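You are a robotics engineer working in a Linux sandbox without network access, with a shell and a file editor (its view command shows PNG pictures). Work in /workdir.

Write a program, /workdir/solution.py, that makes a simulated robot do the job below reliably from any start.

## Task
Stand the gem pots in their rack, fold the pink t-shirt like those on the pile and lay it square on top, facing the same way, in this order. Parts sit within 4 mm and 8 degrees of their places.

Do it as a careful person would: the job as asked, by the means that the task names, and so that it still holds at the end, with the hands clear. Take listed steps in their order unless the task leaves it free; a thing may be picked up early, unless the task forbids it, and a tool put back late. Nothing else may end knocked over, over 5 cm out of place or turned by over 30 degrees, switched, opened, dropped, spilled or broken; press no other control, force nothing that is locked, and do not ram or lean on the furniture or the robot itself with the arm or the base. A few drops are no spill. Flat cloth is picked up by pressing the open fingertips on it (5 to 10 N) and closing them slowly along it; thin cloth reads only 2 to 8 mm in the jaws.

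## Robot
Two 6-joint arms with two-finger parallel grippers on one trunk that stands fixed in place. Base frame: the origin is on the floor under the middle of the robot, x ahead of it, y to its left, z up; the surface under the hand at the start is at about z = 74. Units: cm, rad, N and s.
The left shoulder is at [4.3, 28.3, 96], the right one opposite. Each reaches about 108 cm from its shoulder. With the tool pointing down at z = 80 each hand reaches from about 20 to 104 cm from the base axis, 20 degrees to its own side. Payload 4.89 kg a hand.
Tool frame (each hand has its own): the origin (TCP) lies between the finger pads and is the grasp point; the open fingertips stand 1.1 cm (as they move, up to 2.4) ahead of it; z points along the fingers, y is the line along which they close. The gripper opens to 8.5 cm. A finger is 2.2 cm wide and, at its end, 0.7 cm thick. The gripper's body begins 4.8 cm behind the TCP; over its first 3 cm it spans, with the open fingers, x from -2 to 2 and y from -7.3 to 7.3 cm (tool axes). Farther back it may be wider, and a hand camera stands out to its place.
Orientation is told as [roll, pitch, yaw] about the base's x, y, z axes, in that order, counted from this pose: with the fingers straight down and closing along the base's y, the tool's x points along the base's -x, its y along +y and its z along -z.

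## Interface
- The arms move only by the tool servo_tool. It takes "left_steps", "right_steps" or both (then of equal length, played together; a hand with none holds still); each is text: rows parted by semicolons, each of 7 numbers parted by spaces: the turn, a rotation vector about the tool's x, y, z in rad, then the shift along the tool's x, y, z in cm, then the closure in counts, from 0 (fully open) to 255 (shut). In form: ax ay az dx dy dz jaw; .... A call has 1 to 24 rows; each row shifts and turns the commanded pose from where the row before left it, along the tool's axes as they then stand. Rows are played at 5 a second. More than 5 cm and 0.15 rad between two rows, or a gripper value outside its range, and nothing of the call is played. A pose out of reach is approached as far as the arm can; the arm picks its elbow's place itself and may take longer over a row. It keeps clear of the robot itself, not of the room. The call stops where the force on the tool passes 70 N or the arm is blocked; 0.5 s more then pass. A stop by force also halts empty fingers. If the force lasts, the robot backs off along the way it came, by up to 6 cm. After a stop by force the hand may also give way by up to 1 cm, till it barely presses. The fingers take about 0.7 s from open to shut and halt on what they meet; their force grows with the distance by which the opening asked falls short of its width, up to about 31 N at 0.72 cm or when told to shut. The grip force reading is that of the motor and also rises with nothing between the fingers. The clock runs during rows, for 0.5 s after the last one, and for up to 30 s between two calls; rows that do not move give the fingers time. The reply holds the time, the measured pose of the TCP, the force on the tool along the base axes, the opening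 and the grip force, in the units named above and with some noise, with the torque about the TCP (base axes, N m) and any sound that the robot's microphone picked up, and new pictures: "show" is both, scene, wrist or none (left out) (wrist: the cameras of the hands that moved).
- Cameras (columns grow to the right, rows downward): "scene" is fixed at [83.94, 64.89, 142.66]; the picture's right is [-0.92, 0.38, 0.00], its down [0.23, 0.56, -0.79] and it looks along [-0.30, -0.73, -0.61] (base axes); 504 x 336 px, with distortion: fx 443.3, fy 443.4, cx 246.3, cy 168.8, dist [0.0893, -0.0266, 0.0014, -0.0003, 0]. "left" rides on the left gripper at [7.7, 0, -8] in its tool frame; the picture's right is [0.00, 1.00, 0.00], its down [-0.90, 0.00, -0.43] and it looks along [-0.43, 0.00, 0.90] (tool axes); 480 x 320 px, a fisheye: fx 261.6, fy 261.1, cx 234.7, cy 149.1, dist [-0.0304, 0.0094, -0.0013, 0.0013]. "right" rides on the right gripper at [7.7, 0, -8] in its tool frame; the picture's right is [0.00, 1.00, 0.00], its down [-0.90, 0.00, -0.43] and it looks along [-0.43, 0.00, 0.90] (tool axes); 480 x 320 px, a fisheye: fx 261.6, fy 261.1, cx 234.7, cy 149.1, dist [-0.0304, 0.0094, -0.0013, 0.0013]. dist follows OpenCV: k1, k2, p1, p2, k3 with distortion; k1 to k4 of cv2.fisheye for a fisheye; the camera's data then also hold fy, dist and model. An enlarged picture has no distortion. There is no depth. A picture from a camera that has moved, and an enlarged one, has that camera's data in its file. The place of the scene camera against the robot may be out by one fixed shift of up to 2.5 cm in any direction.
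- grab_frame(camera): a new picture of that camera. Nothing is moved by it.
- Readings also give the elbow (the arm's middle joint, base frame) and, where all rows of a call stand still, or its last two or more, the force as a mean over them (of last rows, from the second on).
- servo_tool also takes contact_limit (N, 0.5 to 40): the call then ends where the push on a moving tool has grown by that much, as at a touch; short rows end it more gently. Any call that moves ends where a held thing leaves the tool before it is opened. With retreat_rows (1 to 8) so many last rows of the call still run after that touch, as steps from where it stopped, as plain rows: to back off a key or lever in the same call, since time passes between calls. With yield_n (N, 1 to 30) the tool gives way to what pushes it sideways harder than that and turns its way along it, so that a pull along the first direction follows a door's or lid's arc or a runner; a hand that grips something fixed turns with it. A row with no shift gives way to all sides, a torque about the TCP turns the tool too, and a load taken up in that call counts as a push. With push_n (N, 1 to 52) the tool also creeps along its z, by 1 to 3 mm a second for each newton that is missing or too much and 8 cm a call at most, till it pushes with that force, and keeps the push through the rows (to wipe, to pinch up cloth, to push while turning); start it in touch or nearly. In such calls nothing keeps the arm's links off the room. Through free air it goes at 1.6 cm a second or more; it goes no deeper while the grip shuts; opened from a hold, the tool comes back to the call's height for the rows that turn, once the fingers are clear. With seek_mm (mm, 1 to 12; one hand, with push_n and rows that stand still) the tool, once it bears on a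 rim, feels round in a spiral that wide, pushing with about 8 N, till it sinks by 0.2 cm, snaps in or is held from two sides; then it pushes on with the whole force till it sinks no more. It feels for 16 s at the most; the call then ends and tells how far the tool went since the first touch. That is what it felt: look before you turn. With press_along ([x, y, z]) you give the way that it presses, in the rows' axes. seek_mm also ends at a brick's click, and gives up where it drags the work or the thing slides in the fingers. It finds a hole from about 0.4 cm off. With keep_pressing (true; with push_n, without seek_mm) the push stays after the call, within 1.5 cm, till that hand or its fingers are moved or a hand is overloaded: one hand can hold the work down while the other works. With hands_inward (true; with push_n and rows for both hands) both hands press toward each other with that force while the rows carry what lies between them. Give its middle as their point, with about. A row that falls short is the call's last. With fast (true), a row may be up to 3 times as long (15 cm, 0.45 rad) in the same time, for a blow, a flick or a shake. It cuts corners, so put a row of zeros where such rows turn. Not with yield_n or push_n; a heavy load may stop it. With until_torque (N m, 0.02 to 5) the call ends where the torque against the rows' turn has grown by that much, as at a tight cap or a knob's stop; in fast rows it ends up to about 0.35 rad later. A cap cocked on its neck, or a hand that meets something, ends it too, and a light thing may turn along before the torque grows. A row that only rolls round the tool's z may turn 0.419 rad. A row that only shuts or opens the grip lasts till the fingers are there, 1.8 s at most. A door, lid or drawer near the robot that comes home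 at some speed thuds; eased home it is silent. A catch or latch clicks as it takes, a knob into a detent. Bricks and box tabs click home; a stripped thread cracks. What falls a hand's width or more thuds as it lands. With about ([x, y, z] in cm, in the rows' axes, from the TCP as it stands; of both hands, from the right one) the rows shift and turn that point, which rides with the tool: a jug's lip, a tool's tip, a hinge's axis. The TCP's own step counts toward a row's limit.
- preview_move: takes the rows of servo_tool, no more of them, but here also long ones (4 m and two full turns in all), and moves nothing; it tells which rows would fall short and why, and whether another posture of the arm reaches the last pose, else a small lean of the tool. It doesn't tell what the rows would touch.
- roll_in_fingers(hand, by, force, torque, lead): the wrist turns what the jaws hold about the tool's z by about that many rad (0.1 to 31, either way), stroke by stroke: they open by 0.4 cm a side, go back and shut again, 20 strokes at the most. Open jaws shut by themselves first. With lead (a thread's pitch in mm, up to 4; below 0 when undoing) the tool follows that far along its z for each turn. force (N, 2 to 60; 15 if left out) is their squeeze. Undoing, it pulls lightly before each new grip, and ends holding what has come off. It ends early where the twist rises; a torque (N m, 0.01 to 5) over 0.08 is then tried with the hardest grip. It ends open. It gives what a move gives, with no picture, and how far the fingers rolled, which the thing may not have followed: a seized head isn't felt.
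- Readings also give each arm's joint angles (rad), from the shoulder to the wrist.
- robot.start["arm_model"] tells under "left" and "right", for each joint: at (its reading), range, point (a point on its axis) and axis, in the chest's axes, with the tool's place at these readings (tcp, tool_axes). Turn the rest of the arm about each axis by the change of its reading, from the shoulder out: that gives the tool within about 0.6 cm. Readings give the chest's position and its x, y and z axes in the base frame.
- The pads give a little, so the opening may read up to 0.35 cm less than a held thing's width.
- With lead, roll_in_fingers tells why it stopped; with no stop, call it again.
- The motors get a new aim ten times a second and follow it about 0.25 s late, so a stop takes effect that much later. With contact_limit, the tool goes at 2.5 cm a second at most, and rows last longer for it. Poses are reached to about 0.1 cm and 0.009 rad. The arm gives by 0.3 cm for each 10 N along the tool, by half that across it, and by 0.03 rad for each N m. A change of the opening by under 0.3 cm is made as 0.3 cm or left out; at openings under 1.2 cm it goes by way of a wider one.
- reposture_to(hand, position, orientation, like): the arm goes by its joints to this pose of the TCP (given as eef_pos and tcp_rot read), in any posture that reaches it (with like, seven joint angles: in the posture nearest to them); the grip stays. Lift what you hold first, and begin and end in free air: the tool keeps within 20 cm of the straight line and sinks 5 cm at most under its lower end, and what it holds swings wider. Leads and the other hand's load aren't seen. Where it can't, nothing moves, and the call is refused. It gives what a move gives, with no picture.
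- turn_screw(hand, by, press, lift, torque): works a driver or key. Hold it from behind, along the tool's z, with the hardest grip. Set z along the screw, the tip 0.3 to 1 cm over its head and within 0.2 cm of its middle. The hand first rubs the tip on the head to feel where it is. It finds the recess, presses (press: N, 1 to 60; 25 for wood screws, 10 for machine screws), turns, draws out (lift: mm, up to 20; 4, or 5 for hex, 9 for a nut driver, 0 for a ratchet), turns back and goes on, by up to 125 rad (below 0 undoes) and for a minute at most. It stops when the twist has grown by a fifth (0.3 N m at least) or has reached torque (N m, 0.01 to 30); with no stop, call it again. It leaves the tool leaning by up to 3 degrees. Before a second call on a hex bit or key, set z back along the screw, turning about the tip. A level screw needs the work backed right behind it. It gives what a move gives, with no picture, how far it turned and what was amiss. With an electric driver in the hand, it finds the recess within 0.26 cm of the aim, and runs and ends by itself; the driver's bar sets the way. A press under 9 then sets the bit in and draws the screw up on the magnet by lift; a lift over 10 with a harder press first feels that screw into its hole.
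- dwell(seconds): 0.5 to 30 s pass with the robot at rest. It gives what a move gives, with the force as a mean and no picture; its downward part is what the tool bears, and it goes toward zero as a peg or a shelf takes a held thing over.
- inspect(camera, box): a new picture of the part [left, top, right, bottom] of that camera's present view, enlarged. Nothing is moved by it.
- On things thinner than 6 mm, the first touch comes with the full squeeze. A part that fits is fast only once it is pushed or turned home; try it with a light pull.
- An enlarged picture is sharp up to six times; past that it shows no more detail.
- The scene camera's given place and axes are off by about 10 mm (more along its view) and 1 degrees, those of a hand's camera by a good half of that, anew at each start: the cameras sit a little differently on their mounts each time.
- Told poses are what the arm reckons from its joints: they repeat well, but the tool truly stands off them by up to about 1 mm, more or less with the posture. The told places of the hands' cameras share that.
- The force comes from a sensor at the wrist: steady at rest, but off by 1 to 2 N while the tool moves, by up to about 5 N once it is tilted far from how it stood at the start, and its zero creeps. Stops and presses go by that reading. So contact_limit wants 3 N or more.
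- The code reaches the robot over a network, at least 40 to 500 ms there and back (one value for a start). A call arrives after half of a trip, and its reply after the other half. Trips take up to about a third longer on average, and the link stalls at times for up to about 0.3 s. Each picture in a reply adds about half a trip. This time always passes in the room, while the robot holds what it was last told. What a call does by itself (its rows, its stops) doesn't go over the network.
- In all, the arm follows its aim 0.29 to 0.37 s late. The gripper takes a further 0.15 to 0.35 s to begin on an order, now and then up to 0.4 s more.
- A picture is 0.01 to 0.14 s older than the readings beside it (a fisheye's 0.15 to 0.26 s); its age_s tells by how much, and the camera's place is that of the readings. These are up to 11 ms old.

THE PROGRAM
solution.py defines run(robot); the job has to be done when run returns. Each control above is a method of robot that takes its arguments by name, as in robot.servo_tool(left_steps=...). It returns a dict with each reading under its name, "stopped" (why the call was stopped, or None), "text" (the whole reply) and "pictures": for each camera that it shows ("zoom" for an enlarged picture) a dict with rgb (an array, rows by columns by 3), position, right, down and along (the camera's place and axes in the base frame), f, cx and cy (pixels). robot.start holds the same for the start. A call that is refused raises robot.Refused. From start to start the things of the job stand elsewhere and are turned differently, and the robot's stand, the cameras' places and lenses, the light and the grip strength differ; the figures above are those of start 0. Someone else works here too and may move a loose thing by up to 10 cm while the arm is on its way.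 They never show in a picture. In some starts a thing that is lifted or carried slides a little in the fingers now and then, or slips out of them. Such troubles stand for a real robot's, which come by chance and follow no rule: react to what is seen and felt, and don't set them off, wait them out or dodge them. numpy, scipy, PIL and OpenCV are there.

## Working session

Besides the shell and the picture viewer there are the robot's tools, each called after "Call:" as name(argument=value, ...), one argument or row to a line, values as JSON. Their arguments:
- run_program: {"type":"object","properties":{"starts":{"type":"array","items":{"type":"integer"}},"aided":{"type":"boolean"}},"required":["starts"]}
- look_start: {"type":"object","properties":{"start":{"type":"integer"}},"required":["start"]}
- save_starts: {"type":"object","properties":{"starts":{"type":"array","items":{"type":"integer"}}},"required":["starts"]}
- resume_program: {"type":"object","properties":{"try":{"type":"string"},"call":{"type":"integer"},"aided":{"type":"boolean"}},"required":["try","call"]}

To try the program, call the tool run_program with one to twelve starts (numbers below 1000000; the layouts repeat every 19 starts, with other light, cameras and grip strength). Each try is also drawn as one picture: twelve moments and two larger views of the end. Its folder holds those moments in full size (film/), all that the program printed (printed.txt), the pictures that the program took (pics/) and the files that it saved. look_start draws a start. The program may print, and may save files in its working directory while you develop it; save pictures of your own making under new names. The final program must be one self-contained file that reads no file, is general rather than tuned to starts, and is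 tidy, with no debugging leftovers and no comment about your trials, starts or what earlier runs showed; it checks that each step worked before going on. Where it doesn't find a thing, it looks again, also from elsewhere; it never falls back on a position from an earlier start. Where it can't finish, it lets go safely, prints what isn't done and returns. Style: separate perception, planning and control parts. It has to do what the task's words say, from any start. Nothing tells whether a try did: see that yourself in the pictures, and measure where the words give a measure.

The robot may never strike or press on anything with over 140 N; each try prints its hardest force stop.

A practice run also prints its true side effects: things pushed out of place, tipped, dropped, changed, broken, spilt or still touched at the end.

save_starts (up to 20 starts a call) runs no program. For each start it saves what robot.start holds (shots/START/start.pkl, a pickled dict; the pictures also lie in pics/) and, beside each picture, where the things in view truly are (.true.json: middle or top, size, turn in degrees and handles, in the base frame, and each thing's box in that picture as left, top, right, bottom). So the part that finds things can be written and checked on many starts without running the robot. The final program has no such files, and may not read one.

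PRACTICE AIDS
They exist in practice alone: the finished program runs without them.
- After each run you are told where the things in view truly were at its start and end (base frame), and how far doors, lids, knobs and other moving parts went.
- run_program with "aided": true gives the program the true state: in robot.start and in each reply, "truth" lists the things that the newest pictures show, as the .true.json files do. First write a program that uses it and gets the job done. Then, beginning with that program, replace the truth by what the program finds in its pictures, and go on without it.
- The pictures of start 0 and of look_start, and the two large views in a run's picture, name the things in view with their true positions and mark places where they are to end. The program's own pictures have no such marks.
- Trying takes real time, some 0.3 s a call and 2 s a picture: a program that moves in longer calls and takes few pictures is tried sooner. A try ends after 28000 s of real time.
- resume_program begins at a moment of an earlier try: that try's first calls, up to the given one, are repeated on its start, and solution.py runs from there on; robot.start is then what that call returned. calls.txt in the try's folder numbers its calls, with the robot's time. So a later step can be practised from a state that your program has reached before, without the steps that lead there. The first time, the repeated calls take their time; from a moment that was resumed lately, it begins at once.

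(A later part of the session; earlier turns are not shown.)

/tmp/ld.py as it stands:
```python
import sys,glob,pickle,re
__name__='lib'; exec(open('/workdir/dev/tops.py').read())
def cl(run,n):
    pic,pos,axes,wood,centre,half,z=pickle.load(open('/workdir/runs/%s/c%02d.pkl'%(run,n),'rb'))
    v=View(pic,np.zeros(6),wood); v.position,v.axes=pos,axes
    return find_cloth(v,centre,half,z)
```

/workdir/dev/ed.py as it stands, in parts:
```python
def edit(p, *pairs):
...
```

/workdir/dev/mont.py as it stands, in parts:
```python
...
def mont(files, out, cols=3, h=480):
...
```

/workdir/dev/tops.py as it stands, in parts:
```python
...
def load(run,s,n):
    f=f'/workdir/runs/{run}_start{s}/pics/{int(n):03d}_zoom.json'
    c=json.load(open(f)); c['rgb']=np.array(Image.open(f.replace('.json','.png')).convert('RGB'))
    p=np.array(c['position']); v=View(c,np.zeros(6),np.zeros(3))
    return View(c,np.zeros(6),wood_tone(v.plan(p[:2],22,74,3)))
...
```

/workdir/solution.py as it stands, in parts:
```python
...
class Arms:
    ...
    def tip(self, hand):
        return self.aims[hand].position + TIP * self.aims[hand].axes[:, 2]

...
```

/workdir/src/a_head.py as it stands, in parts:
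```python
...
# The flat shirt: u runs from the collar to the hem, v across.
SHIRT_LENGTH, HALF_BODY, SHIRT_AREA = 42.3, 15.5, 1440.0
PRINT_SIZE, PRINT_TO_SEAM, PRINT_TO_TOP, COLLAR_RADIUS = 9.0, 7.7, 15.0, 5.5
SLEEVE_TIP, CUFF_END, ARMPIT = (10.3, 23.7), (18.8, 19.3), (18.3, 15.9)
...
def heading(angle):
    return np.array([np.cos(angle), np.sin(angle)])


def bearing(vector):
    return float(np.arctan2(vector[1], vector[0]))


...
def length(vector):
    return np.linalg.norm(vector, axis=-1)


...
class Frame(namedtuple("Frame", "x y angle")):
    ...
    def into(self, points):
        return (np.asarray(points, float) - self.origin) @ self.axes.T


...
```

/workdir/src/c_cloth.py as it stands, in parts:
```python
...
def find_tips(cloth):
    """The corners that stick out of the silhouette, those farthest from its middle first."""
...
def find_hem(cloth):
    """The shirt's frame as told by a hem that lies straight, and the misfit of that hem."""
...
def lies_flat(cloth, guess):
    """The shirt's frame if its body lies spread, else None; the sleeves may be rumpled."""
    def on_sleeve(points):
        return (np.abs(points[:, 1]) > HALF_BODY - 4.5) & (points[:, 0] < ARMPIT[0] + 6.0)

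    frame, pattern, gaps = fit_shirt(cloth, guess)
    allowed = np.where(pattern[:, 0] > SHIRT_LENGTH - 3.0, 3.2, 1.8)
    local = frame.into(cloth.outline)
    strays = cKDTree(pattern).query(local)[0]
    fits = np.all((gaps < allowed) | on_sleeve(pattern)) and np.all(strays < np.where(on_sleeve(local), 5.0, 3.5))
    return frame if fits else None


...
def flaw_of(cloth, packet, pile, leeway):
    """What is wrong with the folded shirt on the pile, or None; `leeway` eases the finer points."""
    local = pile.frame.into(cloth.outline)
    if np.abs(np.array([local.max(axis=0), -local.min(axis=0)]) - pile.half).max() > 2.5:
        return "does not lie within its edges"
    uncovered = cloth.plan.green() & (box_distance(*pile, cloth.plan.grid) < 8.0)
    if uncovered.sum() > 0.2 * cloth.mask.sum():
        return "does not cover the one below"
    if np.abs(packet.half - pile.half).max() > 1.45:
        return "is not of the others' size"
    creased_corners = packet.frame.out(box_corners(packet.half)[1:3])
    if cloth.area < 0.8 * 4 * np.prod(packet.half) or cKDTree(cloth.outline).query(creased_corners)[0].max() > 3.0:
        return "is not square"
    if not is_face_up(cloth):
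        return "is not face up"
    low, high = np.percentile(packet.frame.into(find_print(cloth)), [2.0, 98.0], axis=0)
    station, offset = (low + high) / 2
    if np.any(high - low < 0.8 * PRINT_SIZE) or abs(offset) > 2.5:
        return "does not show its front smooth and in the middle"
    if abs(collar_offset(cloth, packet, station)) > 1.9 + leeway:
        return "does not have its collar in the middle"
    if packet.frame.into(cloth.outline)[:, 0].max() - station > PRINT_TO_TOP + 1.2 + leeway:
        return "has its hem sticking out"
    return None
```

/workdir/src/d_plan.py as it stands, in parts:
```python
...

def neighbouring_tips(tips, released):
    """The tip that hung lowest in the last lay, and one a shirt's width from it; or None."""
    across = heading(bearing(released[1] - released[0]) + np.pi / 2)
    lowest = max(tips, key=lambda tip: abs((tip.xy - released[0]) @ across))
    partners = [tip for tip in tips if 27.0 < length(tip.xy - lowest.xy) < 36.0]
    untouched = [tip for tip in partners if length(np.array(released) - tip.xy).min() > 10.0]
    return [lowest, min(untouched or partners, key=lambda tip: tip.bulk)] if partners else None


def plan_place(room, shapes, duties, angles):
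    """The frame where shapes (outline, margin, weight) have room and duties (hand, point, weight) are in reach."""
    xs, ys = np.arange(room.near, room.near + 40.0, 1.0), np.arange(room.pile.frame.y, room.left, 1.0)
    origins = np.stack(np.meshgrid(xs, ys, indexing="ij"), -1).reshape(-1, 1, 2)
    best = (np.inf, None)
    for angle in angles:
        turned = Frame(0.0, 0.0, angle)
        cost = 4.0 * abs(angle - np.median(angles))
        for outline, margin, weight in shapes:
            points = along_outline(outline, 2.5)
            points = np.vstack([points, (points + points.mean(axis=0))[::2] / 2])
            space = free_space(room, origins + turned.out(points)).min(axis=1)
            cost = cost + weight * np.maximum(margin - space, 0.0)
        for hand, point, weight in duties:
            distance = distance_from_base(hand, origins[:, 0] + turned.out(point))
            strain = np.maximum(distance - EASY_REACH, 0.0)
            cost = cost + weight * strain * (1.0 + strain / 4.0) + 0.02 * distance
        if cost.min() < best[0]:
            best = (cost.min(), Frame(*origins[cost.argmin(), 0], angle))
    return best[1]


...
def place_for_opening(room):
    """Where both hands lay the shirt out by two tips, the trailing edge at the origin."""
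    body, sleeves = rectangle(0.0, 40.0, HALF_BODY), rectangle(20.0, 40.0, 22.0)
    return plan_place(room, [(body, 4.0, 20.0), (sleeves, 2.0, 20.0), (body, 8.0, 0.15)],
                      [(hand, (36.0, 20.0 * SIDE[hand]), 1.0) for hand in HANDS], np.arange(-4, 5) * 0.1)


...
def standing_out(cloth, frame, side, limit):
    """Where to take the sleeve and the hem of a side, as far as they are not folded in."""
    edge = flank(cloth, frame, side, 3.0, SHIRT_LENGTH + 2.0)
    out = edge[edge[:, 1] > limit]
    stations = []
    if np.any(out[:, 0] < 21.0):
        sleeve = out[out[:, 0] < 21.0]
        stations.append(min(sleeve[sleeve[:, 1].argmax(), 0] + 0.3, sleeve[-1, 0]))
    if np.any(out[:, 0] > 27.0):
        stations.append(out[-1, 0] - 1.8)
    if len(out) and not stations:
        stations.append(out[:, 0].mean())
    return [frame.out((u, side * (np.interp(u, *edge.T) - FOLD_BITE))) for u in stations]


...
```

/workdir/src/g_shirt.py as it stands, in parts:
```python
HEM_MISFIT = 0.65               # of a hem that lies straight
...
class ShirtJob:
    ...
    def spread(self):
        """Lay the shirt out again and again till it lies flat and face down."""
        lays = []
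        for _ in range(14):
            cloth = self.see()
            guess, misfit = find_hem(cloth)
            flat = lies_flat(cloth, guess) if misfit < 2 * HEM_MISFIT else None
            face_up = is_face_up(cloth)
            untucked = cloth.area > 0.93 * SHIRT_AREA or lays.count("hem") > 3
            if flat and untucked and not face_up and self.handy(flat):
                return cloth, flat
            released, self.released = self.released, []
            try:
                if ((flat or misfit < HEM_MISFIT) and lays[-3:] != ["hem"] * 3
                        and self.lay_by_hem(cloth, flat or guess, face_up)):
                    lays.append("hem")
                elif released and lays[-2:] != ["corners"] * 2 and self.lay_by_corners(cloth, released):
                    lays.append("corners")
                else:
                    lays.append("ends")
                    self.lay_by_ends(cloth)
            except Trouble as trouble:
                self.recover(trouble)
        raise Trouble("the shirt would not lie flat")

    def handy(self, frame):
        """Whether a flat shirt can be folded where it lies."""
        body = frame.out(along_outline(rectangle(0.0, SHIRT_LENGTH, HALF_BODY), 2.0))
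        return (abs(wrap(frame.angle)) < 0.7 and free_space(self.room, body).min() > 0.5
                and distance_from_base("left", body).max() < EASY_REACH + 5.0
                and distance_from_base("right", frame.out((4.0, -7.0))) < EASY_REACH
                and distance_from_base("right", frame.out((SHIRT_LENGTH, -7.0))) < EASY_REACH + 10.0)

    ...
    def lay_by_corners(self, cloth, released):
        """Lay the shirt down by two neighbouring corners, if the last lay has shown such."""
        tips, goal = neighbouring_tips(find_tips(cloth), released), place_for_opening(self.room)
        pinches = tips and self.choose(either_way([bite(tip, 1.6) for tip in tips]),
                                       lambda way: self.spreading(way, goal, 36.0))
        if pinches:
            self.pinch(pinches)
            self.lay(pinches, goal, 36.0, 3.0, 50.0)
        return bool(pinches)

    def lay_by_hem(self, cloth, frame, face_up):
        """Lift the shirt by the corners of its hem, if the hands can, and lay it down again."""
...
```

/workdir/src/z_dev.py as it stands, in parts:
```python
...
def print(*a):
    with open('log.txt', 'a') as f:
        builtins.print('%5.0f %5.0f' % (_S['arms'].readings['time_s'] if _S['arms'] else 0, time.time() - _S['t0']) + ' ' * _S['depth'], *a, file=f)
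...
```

View /workdir/view/m.png

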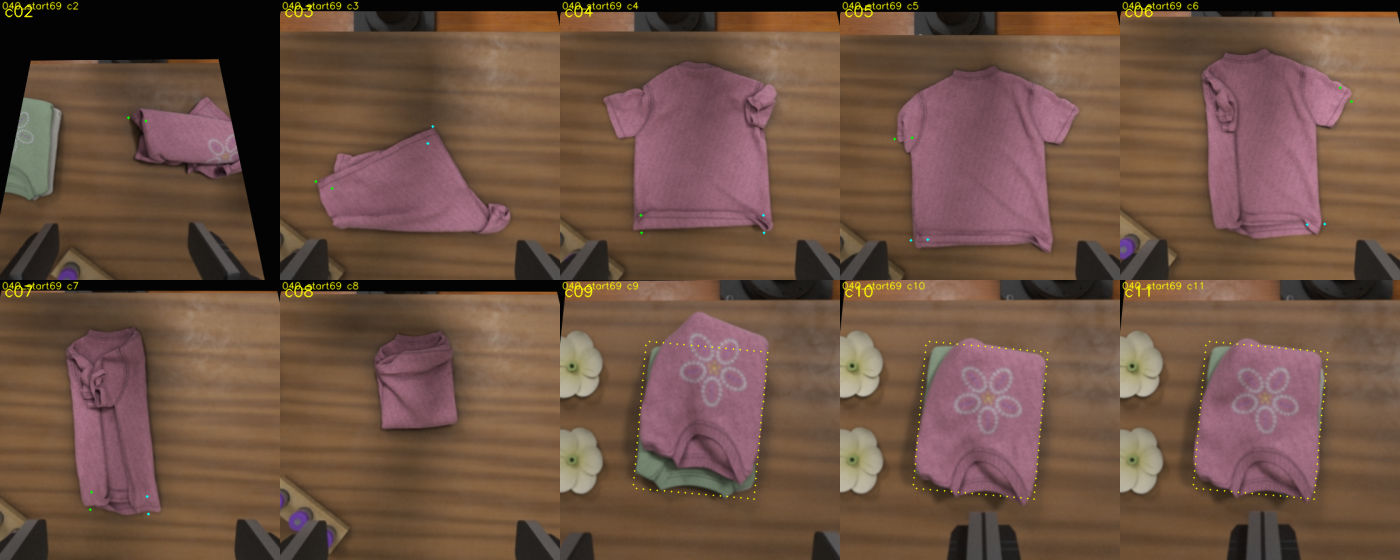

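```bash
cd /workdir; cat > /tmp/e.py <<'E'
exec(open('dev/ed.py').read())
edit('c_cloth.py',
 ("np.where(on_sleeve(local), 5.0, 3.5)","np.where(on_sleeve(local), 6.0, 3.5)"),
 ("the sleeves may be rumpled.","the sleeves may be tucked in."),
 ("""    if cloth.area < 0.8 * 4 * np.prod(packet.half) or cKDTree(cloth.outline).query(creased_corners)[0].max() > 3.0:
""","""    missing = cKDTree(cloth.outline).query(creased_corners)[0].max()
    if cloth.area < 0.8 * 4 * np.prod(packet.half) or missing > 3.0 + leeway:
"""),
 ("> 1.9 + leeway","> 2.3 + leeway"))
edit('a_head.py',("SHIRT_LENGTH, HALF_BODY, SHIRT_AREA = 42.3, 15.5, 1440.0","SHIRT_LENGTH, HALF_BODY = 42.3, 15.5"))
edit('d_plan.py',
 (("def neighbouring_tips","def plan_place"),'''def neighbouring_tips(tips, released):
    """The tip that hung lowest in the last lay, and one a sleeves' span or else a hem's width from it; or None."""
    across = heading(bearing(released[1] - released[0]) + np.pi / 2)
    lowest = max(tips, key=lambda tip: abs((tip.xy - released[0]) @ across))
    for least, most in ((41.0, 51.0), (27.0, 36.0)):
        partners = [tip for tip in tips if least < length(tip.xy - lowest.xy) < most]
        untouched = [tip for tip in partners if length(np.array(released) - tip.xy).min() > 10.0]
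        if partners:
            return [lowest, min(untouched or partners, key=lambda tip: tip.bulk)]
    return None


'''),
 ("""        stations.append(min(sleeve[sleeve[:, 1].argmax(), 0] + 0.3, sleeve[-1, 0]))
""","""        best = np.argmax(sleeve[:, 1] - 0.35 * np.abs(sleeve[:, 0] - SLEEVE_TIP[0]))
        stations.append(min(sleeve[best, 0] + 0.3, sleeve[-1, 0]))
"""))
edit('g_shirt.py',
 (("            untucked = cloth.area","                else:\n                    lays.append(\"ends\")"),'''            if flat and not face_up and self.handy(flat):
                return cloth, flat
            straight = flat or misfit < HEM_MISFIT
            released, self.released = self.released, []
            try:
                if straight and lays[-3:] != ["hem"] * 3 and self.lay_by_hem(cloth, flat or guess, face_up):
                    lays.append("hem")
                elif not straight and lays[-2:] != ["corners"] * 2 and self.lay_by_corners(cloth, released):
                    lays.append("corners")
'''),
 ("""        tips, goal = neighbouring_tips(find_tips(cloth), released), place_for_opening(self.room)
""","""        tips, goal = released and neighbouring_tips(find_tips(cloth), released), place_for_opening(self.room)
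"""),
 ("""            if flat and not face_up and self.handy(flat):
                return cloth, flat
            straight = flat or misfit < HEM_MISFIT
            released, self.released = self.released, []
""","""            released, self.released = self.released, []
            if flat and not face_up and self.handy(flat):
                return cloth, flat
            straight = flat or misfit < HEM_MISFIT
"""))
E
python3 /tmp/e.py; dev/build.sh final; grep -n SHIRT_AREA solution.py
cat > /tmp/a.py <<'E'
exec(open('/tmp/ld.py').read())
T=[]
for run in ('048_start136','048_start144','048_start145','048_start149'):
    log=open('/workdir/runs/%s/log.txt'%run).read()
    cs={n:cl(run,n) for n in range(1,len(glob.glob('/workdir/runs/%s/c*.pkl'%run))+1)}
    for m in re.finditer(r'> lay_by_corners \( Cloth\(a=(\d+).*?\) \(\[(.*?)\] \[(.*?)\]\)',log):
        rel=[np.array(m.group(k).split(),float) for k in (2,3)]
        n=[n for n,c in cs.items() if c and round(c.area)==int(m.group(1))][0]; c=cs[n]
        tips=find_tips(c); p=neighbouring_tips(tips,rel)
        im=cv2.imread('/workdir/runs/%s/c%02d.png'%(run,n))
        pic,pos,axes,wood,centre,half,z=pickle.load(open('/workdir/runs/%s/c%02d.pkl'%(run,n),'rb'))
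        px=lambda xy:tuple(int(v) for v in ((xy-centre+32)*7)[::-1])
        for t in tips: cv2.circle(im,px(t.xy),4,(255,255,255),1)
        for t in p or []: cv2.circle(im,px(t.xy),9,(0,0,255),3)
        T.append(im)
    for n,c in cs.items():
        if c and c.area>1230:
            g,m=find_hem(c); f=lies_flat(c,g)
            if f: print(run,n,round(c.area),[np.round(f.into(standing_out(c,f,s,11.3)),1).tolist() for s in (-1,1)])
exec(open('/workdir/dev/mont.py').read()); mont(T,'/workdir/view/m.png',6,240)
for d in sorted(glob.glob('/workdir/runs/048*'))[:12]:
    c=cl(d.split('/')[-1],4); g,m=find_hem(c); f=lies_flat(c,g)
    if f: print(d[-3:],[np.round(f.into(standing_out(c,f,s,11.3))[0],1).tolist() for s in (-1,1)])
E
python3 /tmp/a.py
```

```text
1851 solution.py
048_start136 4 1440 [[[10.6, -23.4], [40.7, -14.4]], [[10.6, 22.2], [41.7, 14.6]]]
048_start136 14 1302 [[[10.5, -16.8], [39.8, -14.0]], [[10.0, 18.4], [41.8, 12.1]]]
048_start136 15 1361 [[[10.6, -16.7], [40.8, -12.0]], [[11.6, 22.9], [41.7, 14.1]]]
048_start144 4 1434 [[[10.5, -22.2], [40.8, -14.3]], [[12.3, 22.7], [40.8, 14.8]]]
048_start144 21 1263 [[[9.9, -17.9], [37.7, -14.4]], [[9.1, 21.2], [37.9, 14.1]]]
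048_start144 22 1326 [[[9.8, -17.9], [40.8, -14.7]], [[10.0, 17.8], [41.8, 14.6]]]
048_start145 6 1266 [[[10.8, -17.2], [39.9, -14.7]], [[11.0, 15.7], [39.8, 14.4]]]
048_start145 7 1275 [[[10.6, -17.3], [39.8, -14.6]], [[9.8, 15.8], [40.9, 14.7]]]
048_start149 4 1456 [[[10.6, -22.9], [41.7, -14.7]], [[11.3, 22.5], [41.8, 14.8]]]
048_start149 18 1376 [[[10.7, -22.5], [40.8, -13.0]], [[10.0, 17.9], [41.8, 14.6]]]
135 [[10.6, -23.1], [12.6, 22.0]]
136 [[10.6, -23.4], [10.6, 22.2]]
138 [[11.1, -22.7], [10.7, 22.3]]
139 [[11.0, -23.0], [8.7, 18.9]]
140 [[11.0, -22.8], [10.5, 21.8]]
142 [[10.1, -21.4], [10.2, 22.1]]
144 [[10.5, -22.2], [12.3, 22.7]]
146 [[10.8, -23.4], [11.0, 22.4]]
147 [[10.5, -21.1], [10.4, 21.3]]
149 [[10.6, -22.9], [11.3, 22.5]]
```

View /workdir/view/m.png

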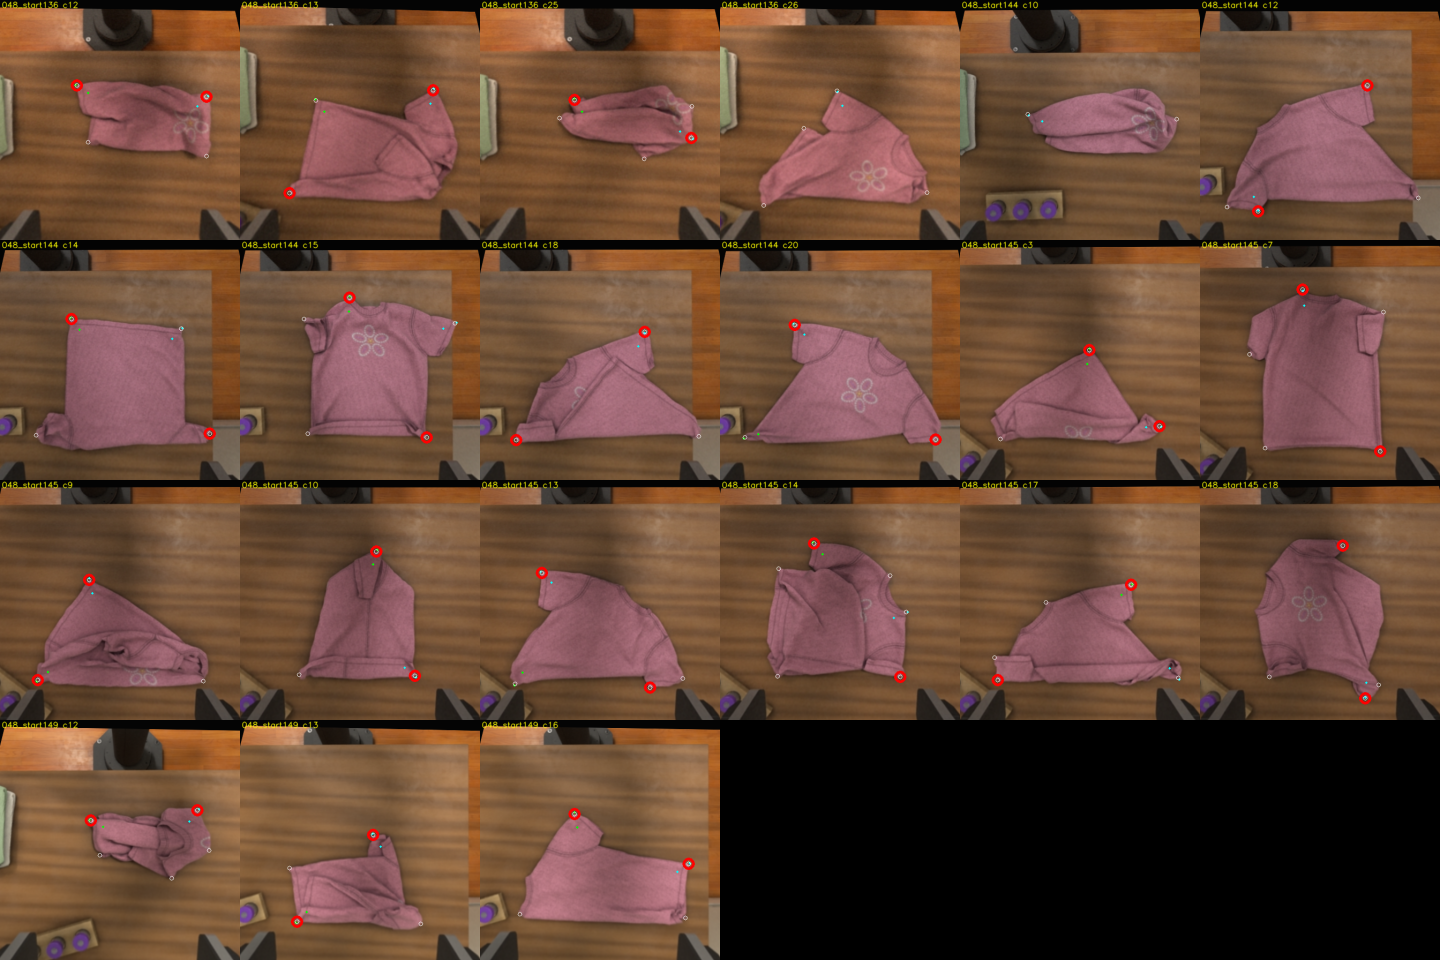

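```bash
cd /workdir; awk 'length>120{print FILENAME": "FNR}' solution.py; python3 - <<'E'
import ast,re
s=open('/workdir/solution.py').read(); t=ast.parse(s)
names=set()
for n in ast.walk(t):
    if isinstance(n,(ast.FunctionDef,ast.ClassDef)): names.add(n.name)
    if isinstance(n,ast.Name) and isinstance(n.ctx,ast.Store): names.add(n.id)
    if isinstance(n,ast.arg): names.add(n.arg)
    if isinstance(n,ast.alias): names.add(n.asname or n.name)
print([n for n in names if len(re.findall(r'\b'+re.escape(n)+r'\b',s))<2])
E
python3 -m pyflakes solution.py 2>&1 | head; sed -n '/def spread(self)/,/def handy/p' solution.py; cp solution.py dev/final_049.py
```

```text
[]
python3.13: No module named pyflakes
    def spread(self):
        """Lay the shirt out again and again till it lies flat and face down."""
        lays = []
        for _ in range(14):
            cloth = self.see()
            guess, misfit = find_hem(cloth)
            flat = lies_flat(cloth, guess) if misfit < 2 * HEM_MISFIT else None
            face_up = is_face_up(cloth)
            released, self.released = self.released, []
            if flat and not face_up and self.handy(flat):
                return cloth, flat
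            straight = flat or misfit < HEM_MISFIT
            try:
                if straight and lays[-3:] != ["hem"] * 3 and self.lay_by_hem(cloth, flat or guess, face_up):
                    lays.append("hem")
                elif not straight and lays[-2:] != ["corners"] * 2 and self.lay_by_corners(cloth, released):
                    lays.append("corners")
                else:
                    lays.append("ends")
                    self.lay_by_ends(cloth)
            except Trouble as trouble:
                self.recover(trouble)
        raise Trouble("the shirt would not lie flat")

    def handy(self, frame):
```

Call:
run_program(
  starts=[152,153,155,156,160,161,162,163,164,167,168,169],
)

```text
start 152: the program ran to its end; ended at 453 s after 232 calls; force stops 0; side effects: none; picture: runs/049_start152/film.png
truly, at the start (base frame, cm): pot rack middle [83.2, -12.9, 74.8], turned 13.0 degrees; gem pot middle [35.7, -8.8, 75.9], turned -45.0 degrees; gem pot middle [53.6, -7.8, 75.9], turned -96.0 degrees; gem pot middle [65.0, -8.9, 75.9], turned 172.0 degrees; pink t-shirt middle [51.3, 19.5, 76.6], its own corners (two of the hem, then the upper outer ends) [[52.9, 18.6, 74.1], [50.4, 24.8, 74.1], [48.8, 28.7, 74.5], [56.7, 11.3, 74.1]], the middle of its top edge [52.9, 30.9, 74.1], 24% lying open; folded green t-shirt middle [45.5, -32.7, 77.1], turned -86.0 degrees; wide petal ring middle [55.8, -51.6, 75.1], turned -90.0 degrees; folded white t-shirt middle [46.7, -32.1, 75.0], turned -89.0 degrees; leaf pair middle [57.8, -63.0, 74.6], turned 0.0 degrees; wide petal ring middle [40.8, -51.6, 75.1], turned -80.0 degrees
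truly, at the end (base frame, cm): pot rack middle [83.2, -12.9, 74.8], turned 13.0 degrees; gem pot middle [76.5, -14.4, 76.5], turned -119.0 degrees; gem pot middle [83.1, -12.9, 76.5], turned -171.0 degrees; gem pot middle [89.8, -11.3, 76.5], turned 97.0 degrees; pink t-shirt middle [44.7, -32.7, 79.4], its own corners (two of the hem, then the upper outer ends) [[54.6, -28.1, 79.2], [55.3, -34.2, 78.9], [48.7, -31.9, 80.7], [47.8, -36.6, 79.1]], the middle of its top edge [54.4, -31.0, 78.9], 27% lying open; wide petal ring middle [40.8, -51.6, 75.1], turned -80.0 degrees; folded green t-shirt middle [45.5, -32.7, 77.1], turned -86.0 degrees; wide petal ring middle [55.8, -51.6, 75.1], turned -90.0 degrees; folded white t-shirt middle [46.7, -32.1, 75.0], turned -89.0 degrees; wide petal ring middle [40.9, -65.6, 75.1], turned -60.0 degrees; leaf pair middle [57.8, -63.0, 74.6], turned 0.0 degrees

start 153: the program ran to its end; ended at 390 s after 214 calls; force stops 0; side effects: none; picture: runs/049_start153/film.png
truly, at the start (base frame, cm): pot rack middle [71.0, -20.5, 74.8], turned 82.0 degrees; gem pot middle [64.9, 0.6, 75.9], turned 32.0 degrees; gem pot middle [35.1, 0.8, 75.9], turned 138.0 degrees; gem pot middle [43.8, -3.4, 75.9], turned -127.0 degrees; pink t-shirt middle [48.5, 21.6, 76.6], its own corners (two of the hem, then the upper outer ends) [[50.0, 20.5, 74.1], [48.2, 26.9, 74.1], [47.1, 30.9, 74.5], [52.9, 12.7, 74.1]], the middle of its top edge [51.4, 32.7, 74.1], 24% lying open; wide petal ring middle [55.8, -46.7, 75.1], turned -90.0 degrees; folded green t-shirt middle [46.2, -27.1, 77.1], turned -90.0 degrees; folded white t-shirt middle [47.2, -26.8, 75.0], turned -92.0 degrees; leaf pair middle [57.8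, -58.0, 74.6], turned 0.0 degrees; wide petal ring middle [40.8, -46.7, 75.1], turned -80.0 degrees; wide petal ring middle [40.9, -60.6, 75.1], turned -60.0 degrees
truly, at the end (base frame, cm): pot rack middle [71.0, -20.5, 74.8], turned 82.0 degrees; gem pot middle [71.0, -20.4, 76.5], turned 27.0 degrees; gem pot middle [69.9, -27.3, 76.5], turned 132.0 degrees; gem pot middle [71.9, -13.8, 76.5], turned -132.0 degrees; pink t-shirt middle [45.3, -27.2, 79.4], its own corners (two of the hem, then the upper outer ends) [[55.6, -24.4, 79.5], [54.6, -29.1, 79.6], [44.8, -23.9, 79.3], [47.7, -31.8, 79.1]], the middle of its top edge [56.0, -27.6, 79.0], 26% lying open; wide petal ring middle [40.8, -46.7, 75.1], turned -80.0 degrees; wide petal ring middle [55.8, -46.7, 75.1], turned -90.0 degrees; wide petal ring middle [40.9, -60.6, 75.1], turned -60.0 degrees; folded green t-shirt middle [46.2, -27.1, 77.1], turned -90.0 degrees; leaf pair middle [57.8, -58.0, 74.6], turned 0.0 degrees; folded white t-shirt middle [47.2, -26.8, 75.0], turned -92.0 degrees; stamen ring middle [37.8, -71.5, 74.5], turned -90.0 degrees

start 155: the program ran to its end; ended at 430 s after 218 calls; force stops 0; side effects: none; picture: runs/049_start155/film.png
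truly, at the start (base frame, cm): pot rack middle [91.7, -30.7, 74.8], turned 70.0 degrees; gem pot middle [60.7, -20.3, 75.9], turned 85.0 degrees; gem pot middle [72.7, -7.9, 75.9], turned 117.0 degrees; gem pot middle [81.7, -15.2, 75.9], turned 74.0 degrees; pink t-shirt middle [64.0, 16.8, 76.6], its own corners (two of the hem, then the upper outer ends) [[65.6, 15.7, 74.1], [63.6, 22.1, 74.1], [62.4, 26.1, 74.5], [68.7, 8.1, 74.1]], the middle of its top edge [66.7, 28.0, 74.1], 24% lying open; folded green t-shirt middle [57.7, -35.9, 77.1], turned -89.0 degrees; folded white t-shirt middle [58.8, -35.5, 75.0], turned -91.0 degrees; wide petal ring middle [50.9, -56.6, 75.1], turned -80.0 degrees; wide petal ring middle [65.8, -56.6, 75.1], turned -90.0 degrees; leaf pair middle [67.8, -68.0, 74.6], turned 0.0 degrees
truly, at the end (base frame, cm): pot rack middle [91.7, -30.7, 74.8], turned 70.0 degrees; gem pot middle [89.4, -37.1, 76.5], turned 126.0 degrees; gem pot middle [91.7, -30.7, 76.5], turned 83.0 degrees; gem pot middle [94.1, -24.3, 76.5], turned -12.0 degrees; pink t-shirt middle [56.4, -35.9, 79.4], its own corners (two of the hem, then the upper outer ends) [[67.0, -32.1, 78.6], [65.8, -37.1, 79.5], [56.4, -32.1, 80.4], [58.1, -41.2, 79.3]], the middle of its top edge [67.5, -35.9, 78.8], 27% lying open; wide petal ring middle [50.9, -56.6, 75.1], turned -80.0 degrees; folded green t-shirt middle [57.8, -35.9, 77.1], turned -89.0 degrees; folded white t-shirt middle [58.8, -35.5, 75.0], turned -91.0 degrees; wide petal ring middle [65.8, -56.6, 75.1], turned -90.0 degrees; wide petal ring middle [50.9, -70.6, 75.1], turned -60.0 degrees

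start 156: the program ran to its end; ended at 492 s after 211 calls; force stops 0; side effects: none; picture: runs/049_start156/film.png
truly, at the start (base frame, cm): pot rack middle [80.0, -18.5, 74.8], turned 45.0 degrees; gem pot middle [49.5, -4.2, 75.9], turned 144.0 degrees; gem pot middle [57.3, -3.9, 75.9], turned 146.0 degrees; gem pot middle [34.1, 1.9, 75.9], turned 108.0 degrees; pink t-shirt middle [55.1, 27.7, 76.6], its own corners (two of the hem, then the upper outer ends) [[57.0, 27.5, 74.1], [52.1, 32.1, 74.1], [49.0, 34.9, 74.5], [63.6, 22.5, 74.1]], the middle of its top edge [51.8, 38.7, 74.1], 24% lying open; wide petal ring middle [50.8, -41.6, 75.1], turned -90.0 degrees; folded green t-shirt middle [42.0, -22.4, 77.1], turned -87.0 degrees; folded white t-shirt middle [43.2, -21.8, 75.0], turned -90.0 degrees; leaf pair middle [52.8, -53.0, 74.6], turned 0.0 degrees
truly, at the end (base frame, cm): pot rack middle [80.0, -18.5, 74.8], turned 45.0 degrees; gem pot middle [75.1, -23.3, 76.5], turned 122.0 degrees; gem pot middle [80.1, -18.4, 76.5], turned 100.0 degrees; gem pot middle [84.8, -13.6, 76.5], turned 62.0 degrees; pink t-shirt middle [40.7, -22.6, 79.5], its own corners (two of the hem, then the upper outer ends) [[48.2, -18.4, 79.6], [50.4, -25.1, 78.4], [42.0, -21.6, 79.0], [43.4, -26.8, 79.1]], the middle of its top edge [51.6, -21.7, 78.6], 26% lying open; wide petal ring middle [50.8, -41.6, 75.1], turned -90.0 degrees; wide petal ring middle [35.8, -41.7, 75.1], turned -80.0 degrees; leaf pair middle [52.8, -53.0, 74.6], turned 0.0 degrees; wide petal ring middle [35.9, -55.6, 75.1], turned -60.0 degrees; folded green t-shirt middle [42.0, -22.4, 77.1], turned -87.0 degrees; stamen ring middle [32.8, -66.5, 74.5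], turned -90.0 degrees; folded white t-shirt middle [43.2, -21.8, 75.0], turned -90.0 degrees; stem planter middle [51.8, -76.5, 84.7], turned -90.0 degrees

start 160: the program ran to its end; ended at 476 s after 233 calls; force stops 0; side effects: none; picture: runs/049_start160/film.png
truly, at the start (base frame, cm): pot rack middle [84.1, -14.9, 74.8], turned 3.0 degrees; gem pot middle [53.9, 16.4, 75.9], turned -12.0 degrees; gem pot middle [66.2, 10.8, 75.9], turned 171.0 degrees; gem pot middle [51.4, 0.1, 75.9], turned -41.0 degrees; pink t-shirt middle [68.7, 30.6, 76.6], its own corners (two of the hem, then the upper outer ends) [[70.5, 30.0, 74.1], [66.9, 35.7, 74.1], [64.6, 39.2, 74.5], [75.5, 23.5, 74.1]], the middle of its top edge [68.3, 42.1, 74.1], 24% lying open; folded green t-shirt middle [57.2, -23.2, 77.1], turned -83.0 degrees; folded white t-shirt middle [58.3, -22.3, 75.0], turned -86.0 degrees; wide petal ring middle [50.8, -41.7, 75.1], turned -80.0 degrees; wide petal ring middle [65.8, -41.7, 75.1], turned -90.0 degrees
truly, at the end (base frame, cm): pot rack middle [84.1, -14.9, 74.8], turned 3.0 degrees; gem pot middle [84.2, -14.8, 76.5], turned -97.0 degrees; gem pot middle [91.0, -14.5, 76.5], turned 85.0 degrees; gem pot middle [77.3, -15.2, 76.5], turned -127.0 degrees; pink t-shirt middle [56.2, -23.4, 79.5], its own corners (two of the hem, then the upper outer ends) [[66.3, -19.2, 79.1], [64.0, -26.0, 79.2], [53.9, -22.0, 79.0], [58.7, -25.8, 79.3]], the middle of its top edge [66.9, -22.2, 78.8], 27% lying open; wide petal ring middle [50.8, -41.7, 75.1], turned -80.0 degrees; wide petal ring middle [50.9, -55.6, 75.1], turned -60.0 degrees; stamen ring middle [47.8, -66.5, 74.5], turned -90.0 degrees; wide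 petal ring middle [65.8, -41.7, 75.1], turned -90.0 degrees; folded green t-shirt middle [57.2, -23.2, 77.1], turned -83.0 degrees; leaf pair middle [67.8, -53.0, 74.6], turned 0.0 degrees; folded white t-shirt middle [58.3, -22.3, 75.0], turned -86.0 degrees
Pots: no pot is between the fingers

start 161: the program ran to its end; ended at 430 s after 212 calls; force stops 0; side effects: none; picture: runs/049_start161/film.png
truly, at the start (base frame, cm): pot rack middle [80.8, -5.1, 74.8], turned 94.0 degrees; gem pot middle [48.5, 15.7, 75.9], turned -167.0 degrees; gem pot middle [68.7, 1.7, 75.9], turned -115.0 degrees; gem pot middle [55.6, 3.7, 75.9], turned 53.0 degrees; pink t-shirt middle [65.0, 30.4, 76.6], its own corners (two of the hem, then the upper outer ends) [[66.7, 29.6, 74.1], [63.9, 35.7, 74.1], [62.0, 39.5, 74.5], [70.8, 22.5, 74.1]], the middle of its top edge [66.1, 41.9, 74.1], 24% lying open; folded green t-shirt middle [50.5, -15.8, 77.1], turned -89.0 degrees; folded white t-shirt middle [51.5, -15.4, 75.0], turned -92.0 degrees; wide petal ring middle [60.8, -36.7, 75.1], turned -90.0 degrees; wide petal ring middle [45.8, -36.7, 75.1], turned -80.0 degrees
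truly, at the end (base frame, cm): pot rack middle [80.8, -5.1, 74.8], turned 94.0 degrees; gem pot middle [81.2, -11.9, 76.5], turned -162.0 degrees; gem pot middle [80.2, 1.7, 76.5], turned -109.0 degrees; gem pot middle [80.7, -5.1, 76.5], turned 60.0 degrees; pink t-shirt middle [49.4, -15.3, 79.5], its own corners (two of the hem, then the upper outer ends) [[59.2, -12.7, 79.1], [57.8, -18.5, 78.8], [51.2, -11.1, 79.4], [51.7, -15.5, 78.6]], the middle of its top edge [60.2, -15.3, 78.6], 26% lying open; wide petal ring middle [45.9, -50.6, 75.1], turned -60.0 degrees; wide petal ring middle [45.8, -36.7, 75.1], turned -80.0 degrees; stamen ring middle [42.8, -61.5, 74.5], turned -90.0 degrees; leaf pair middle [62.8, -48.0, 74.6], turned 0.0 degrees; wide petal ring middle [60.8, -36.7, 75.1], turned -90.0 degrees; stem planter middle [61.8, -71.5, 84.7], turned -90.0 degrees; folded green t-shirt middle [50.5, -15.8, 77.1], turned -89.0 degrees

start 162: the program ran to its end; ended at 434 s after 217 calls; force stops 0; side effects: none; picture: runs/049_start162/film.png
truly, at the start (base frame, cm): pot rack middle [78.3, -27.4, 74.8], turned -59.0 degrees; gem pot middle [35.9, -16.0, 75.9], turned -19.0 degrees; gem pot middle [44.6, -9.6, 75.9], turned -176.0 degrees; gem pot middle [43.4, 0.6, 75.9], turned 45.0 degrees; pink t-shirt middle [62.5, 17.8, 76.6], its own corners (two of the hem, then the upper outer ends) [[64.4, 17.9, 74.1], [59.0, 21.9, 74.1], [55.6, 24.4, 74.5], [71.4, 13.5, 74.1]], the middle of its top edge [58.0, 28.4, 74.1], 24% lying open; wide petal ring middle [55.8, -51.7, 75.1], turned -90.0 degrees; folded green t-shirt middle [47.4, -32.7, 77.1], turned -83.0 degrees; leaf pair middle [57.8, -63.0, 74.6], turned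 0.0 degrees; folded white t-shirt middle [48.6, -31.7, 75.0], turned -85.0 degrees; wide petal ring middle [40.8, -51.7, 75.1], turned -80.0 degrees
truly, at the end (base frame, cm): pot rack middle [78.3, -27.4, 74.8], turned -59.0 degrees; gem pot middle [81.7, -33.3, 76.5], turned 10.0 degrees; gem pot middle [74.8, -21.5, 76.5], turned -147.0 degrees; gem pot middle [78.3, -27.4, 76.5], turned 73.0 degrees; pink t-shirt middle [46.4, -32.6, 79.4], its own corners (two of the hem, then the upper outer ends) [[56.0, -29.4, 79.3], [57.0, -32.5, 79.1], [47.4, -27.0, 79.5], [49.7, -36.7, 79.1]], the middle of its top edge [57.1, -31.8, 79.6], 26% lying open; wide petal ring middle [40.8, -51.7, 75.1], turned -80.0 degrees; folded green t-shirt middle [47.4, -32.7, 77.1], turned -83.0 degrees; wide petal ring middle [55.8, -51.7, 75.1], turned -90.0 degrees; folded white t-shirt middle [48.6, -31.7, 75.0], turned -85.0 degrees; wide petal ring middle [40.9, -65.6, 75.1], turned -60.0 degrees; leaf pair middle [57.8, -63.0, 74.6], turned 0.0 degrees

start 163: the program ran to its end; ended at 447 s after 236 calls; force stops 0; side effects: none; picture: runs/049_start163/film.png
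truly, at the start (base frame, cm): pot rack middle [75.7, 9.1, 74.8], turned 92.0 degrees; gem pot middle [44.9, 21.5, 75.9], turned 72.0 degrees; gem pot middle [58.0, 6.6, 75.9], turned 44.0 degrees; gem pot middle [49.0, 12.5, 75.9], turned -60.0 degrees; pink t-shirt middle [61.2, 36.1, 76.6], its own corners (two of the hem, then the upper outer ends) [[63.0, 36.1, 74.1], [57.8, 40.2, 74.1], [54.5, 42.8, 74.5], [70.0, 31.6, 74.1]], the middle of its top edge [56.9, 46.8, 74.1], 24% lying open; folded green t-shirt middle [50.6, -13.2, 77.1], turned -90.0 degrees; folded white t-shirt middle [51.6, -12.9, 75.0], turned -92.0 degrees; wide petal ring middle [60.8, -36.7, 75.1], turned -90.0 degrees; wide petal ring middle [45.8, -36.7, 75.1], turned -80.0 degrees
truly, at the end (base frame, cm): pot rack middle [75.7, 9.1, 74.8], turned 92.0 degrees; gem pot middle [75.9, 2.3, 76.5], turned 72.0 degrees; gem pot middle [75.7, 9.1, 76.5], turned 44.0 degrees; gem pot middle [75.4, 16.0, 76.5], turned -60.0 degrees; pink t-shirt middle [49.7, -13.3, 79.4], its own corners (two of the hem, then the upper outer ends) [[58.4, -6.7, 79.1], [59.4, -17.0, 79.4], [50.9, -8.8, 79.5], [52.4, -18.1, 79.0]], the middle of its top edge [60.6, -14.1, 78.8], 27% lying open; wide petal ring middle [45.9, -50.6, 75.1], turned -60.0 degrees; wide petal ring middle [45.8, -36.7, 75.1], turned -80.0 degrees; stamen ring middle [42.8, -61.5, 74.5], turned -90.0 degrees; leaf pair middle [62.8, -48.0, 74.6], turned 0.0 degrees; wide petal ring middle [60.8, -36.7, 75.1], turned -90.0 degrees; stem planter middle [61.8, -71.5, 84.7], turned -90.0 degrees

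start 164: the program ran to its end; ended at 500 s after 226 calls; force stops 0; side effects: none; picture: runs/049_start164/film.png
truly, at the start (base frame, cm): pot rack middle [91.8, -12.9, 74.8], turned -128.0 degrees; gem pot middle [48.3, 0.6, 75.9], turned -92.0 degrees; gem pot middle [54.9, -7.6, 75.9], turned 162.0 degrees; gem pot middle [77.8, -10.2, 75.9], turned -22.0 degrees; pink t-shirt middle [66.0, 12.2, 76.6], its own corners (two of the hem, then the upper outer ends) [[67.4, 10.9, 74.1], [66.3, 17.5, 74.1], [65.5, 21.6, 74.5], [69.7, 3.0, 74.1]], the middle of its top edge [70.0, 23.0, 74.1], 24% lying open; folded green t-shirt middle [59.7, -31.0, 77.1], turned -96.0 degrees; folded white t-shirt middle [60.7, -31.3, 75.0], turned -99.0 degrees; wide petal ring middle [65.8, -51.6, 75.1], turned -90.0 degrees; wide petal ring middle [50.8, -51.6, 75.1], turned -80.0 degrees
truly, at the end (base frame, cm): pot rack middle [91.8, -12.9, 74.8], turned -128.0 degrees; gem pot middle [96.0, -7.4, 76.5], turned -86.0 degrees; gem pot middle [91.8, -12.8, 76.5], turned 128.0 degrees; gem pot middle [87.6, -18.2, 76.5], turned -62.0 degrees; pink t-shirt middle [57.6, -30.9, 79.5], its own corners (two of the hem, then the upper outer ends) [[68.3, -29.5, 79.5], [66.5, -33.8, 79.2], [58.6, -26.1, 79.5], [57.5, -36.8, 79.1]], the middle of its top edge [68.5, -32.4, 78.6], 25% lying open; wide petal ring middle [50.8, -51.6, 75.1], turned -80.0 degrees; folded green t-shirt middle [59.7, -31.0, 77.1], turned -96.0 degrees; wide petal ring middle [50.9, -65.6, 75.1], turned -60.0 degrees; wide petal ring middle [65.8, -51.6, 75.1], turned -90.0 degrees; folded white t-shirt middle [60.7, -31.3, 75.0], turned -99.0 degrees; leaf pair middle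 [67.8, -63.0, 74.6], turned 0.0 degrees; stamen ring middle [47.8, -76.5, 74.5], turned -90.0 degrees
truly, parts that move: light switch rocker turns from -7 (shut) to 7 (open) degrees: 7 at the start, 7 to 7 on the way, 7 at the end

start 167: the program ran to its end; ended at 435 s after 221 calls; force stops 0; side effects: none; picture: runs/049_start167/film.png
truly, at the start (base frame, cm): pot rack middle [68.4, -31.2, 74.8], turned -5.0 degrees; gem pot middle [69.6, -5.7, 75.9], turned 173.0 degrees; gem pot middle [55.1, 3.6, 75.9], turned 63.0 degrees; gem pot middle [59.5, -6.3, 75.9], turned -14.0 degrees; pink t-shirt middle [43.2, 18.2, 76.6], its own corners (two of the hem, then the upper outer ends) [[45.1, 18.0, 74.1], [40.3, 22.6, 74.1], [37.2, 25.5, 74.5], [51.5, 12.8, 74.1]], the middle of its top edge [40.1, 29.2, 74.1], 24% lying open; wide petal ring middle [50.8, -46.6, 75.1], turned -90.0 degrees; folded green t-shirt middle [41.3, -26.1, 77.1], turned -99.0 degrees; folded white t-shirt middle [42.3, -26.4, 75.0], turned -102.0 degrees; leaf pair middle [52.8, -58.0, 74.6], turned 0.0 degrees; wide petal ring middle [35.8, -46.7, 75.1], turned -80.0 degrees
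truly, at the end (base frame, cm): pot rack middle [68.4, -31.2, 74.8], turned -5.0 degrees; gem pot middle [68.4, -31.1, 76.5], turned -102.0 degrees; gem pot middle [75.2, -31.8, 76.5], turned 149.0 degrees; gem pot middle [61.6, -30.7, 76.5], turned 74.0 degrees; pink t-shirt middle [40.7, -25.6, 79.4], its own corners (two of the hem, then the upper outer ends) [[49.9, -23.1, 79.1], [46.5, -30.9, 78.8], [43.4, -20.7, 80.3], [44.6, -27.5, 80.1]], the middle of its top edge [51.3, -28.1, 78.7], 27% lying open; wide petal ring middle [50.8, -46.6, 75.1], turned -90.0 degrees; wide petal ring middle [35.8, -46.7, 75.1], turned -80.0 degrees; leaf pair middle [52.8, -58.0, 74.6], turned 0.0 degrees; wide petal ring middle [35.9, -60.6, 75.1], turned -60.0 degrees; folded green t-shirt middle [41.3, -26.1, 77.1], turned -99.0 degrees; folded white t-shirt middle [42.3, -26.4, 75.0], turned -102.0 degrees; stamen ring middle [32.8, -71.5, 74.5], turned -90.0 degrees

start 168: the program ran to its end; ended at 886 s after 481 calls; force stops 0; side effects: none; picture: runs/049_start168/film.png
truly, at the start (base frame, cm): pot rack middle [76.1, -20.9, 74.8], turned 107.0 degrees; gem pot middle [49.7, -19.0, 75.9], turned 21.0 degrees; gem pot middle [39.2, -15.2, 75.9], turned 17.0 degrees; gem pot middle [60.4, -26.4, 75.9], turned -168.0 degrees; pink t-shirt middle [54.8, 8.1, 76.6], its own corners (two of the hem, then the upper outer ends) [[56.7, 7.7, 74.1], [52.6, 13.0, 74.1], [49.9, 16.3, 74.5], [62.3, 1.7, 74.1]], the middle of its top edge [53.3, 19.5, 74.1], 24% lying open; folded green t-shirt middle [45.0, -42.5, 77.1], turned -94.0 degrees; folded white t-shirt middle [46.0, -42.6, 75.0], turned -97.0 degrees; wide petal ring middle [55.8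, -61.6, 75.1], turned -90.0 degrees; wide petal ring middle [40.9, -61.6, 75.1], turned -80.0 degrees; leaf pair middle [57.8, -73.0, 74.6], turned 0.0 degrees
truly, at the end (base frame, cm): pot rack middle [76.1, -20.9, 74.8], turned 107.0 degrees; gem pot middle [76.1, -20.8, 76.5], turned 38.0 degrees; gem pot middle [74.1, -14.3, 76.5], turned 34.0 degrees; gem pot middle [78.0, -27.3, 76.5], turned -151.0 degrees; pink t-shirt middle [44.8, -42.4, 79.5], its own corners (two of the hem, then the upper outer ends) [[54.1, -38.8, 79.8], [53.3, -45.4, 78.7], [48.7, -42.9, 80.8], [48.5, -39.4, 79.1]], the middle of its top edge [55.3, -42.8, 78.3], 26% lying open; folded green t-shirt middle [45.0, -42.5, 77.1], turned -94.0 degrees; folded white t-shirt middle [46.0, -42.6, 75.0], turned -97.0 degrees; wide petal ring middle [40.9, -61.6, 75.1], turned -80.0 degrees; wide petal ring middle [55.8, -61.6, 75.1], turned -90.0 degrees; wide petal ring middle [40.9, -75.6, 75.1], turned -60.0 degrees; leaf pair middle [57.8, -73.0, 74.6], turned 0.0 degrees
Shirt: the shirt did not fold in half

start 169: the program ran to its end; ended at 440 s after 219 calls; force stops 0; side effects: none; picture: runs/049_start169/film.png
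truly, at the start (base frame, cm): pot rack middle [85.4, -7.0, 74.8], turned -151.0 degrees; gem pot middle [60.0, -11.1, 75.9], turned -47.0 degrees; gem pot middle [51.7, -4.9, 75.9], turned 136.0 degrees; gem pot middle [68.6, -5.1, 75.9], turned -101.0 degrees; pink t-shirt middle [66.8, 25.9, 76.6], its own corners (two of the hem, then the upper outer ends) [[68.1, 24.6, 74.1], [67.2, 31.3, 74.1], [66.5, 35.4, 74.5], [70.1, 16.6, 74.1]], the middle of its top edge [71.1, 36.6, 74.1], 24% lying open; folded green t-shirt middle [55.0, -26.7, 77.1], turned -93.0 degrees; folded white t-shirt middle [56.0, -26.7, 75.0], turned -96.0 degrees; wide petal ring middle [65.8, -46.7, 75.1], turned -90.0 degrees; wide petal ring middle [50.8, -46.7, 75.1], turned -80.0 degrees
truly, at the end (base frame, cm): pot rack middle [85.4, -7.0, 74.8], turned -151.0 degrees; gem pot middle [91.4, -3.7, 76.5], turned -104.0 degrees; gem pot middle [85.5, -7.0, 76.5], turned 73.0 degrees; gem pot middle [79.5, -10.2, 76.5], turned -164.0 degrees; pink t-shirt middle [54.3, -26.7, 79.5], its own corners (two of the hem, then the upper outer ends) [[64.9, -25.1, 79.6], [62.9, -29.4, 79.2], [57.1, -21.1, 79.5], [56.2, -32.6, 79.1]], the middle of its top edge [64.8, -26.8, 79.1], 25% lying open; wide petal ring middle [50.8, -46.7, 75.1], turned -80.0 degrees; wide petal ring middle [50.9, -60.6, 75.1], turned -60.0 degrees; folded green t-shirt middle [55.0, -26.7, 77.1], turned -93.0 degrees; wide petal ring middle [65.8, -46.7, 75.1], turned -90.0 degrees; folded white t-shirt middle [56.0, -26.7, 75.0], turned -96.0 degrees; stamen ring middle [47.8, -71.5, 74.5], turned -90.0 degrees; leaf pair middle [67.8, -58.0, 74.6], turned 0.0 degrees
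```

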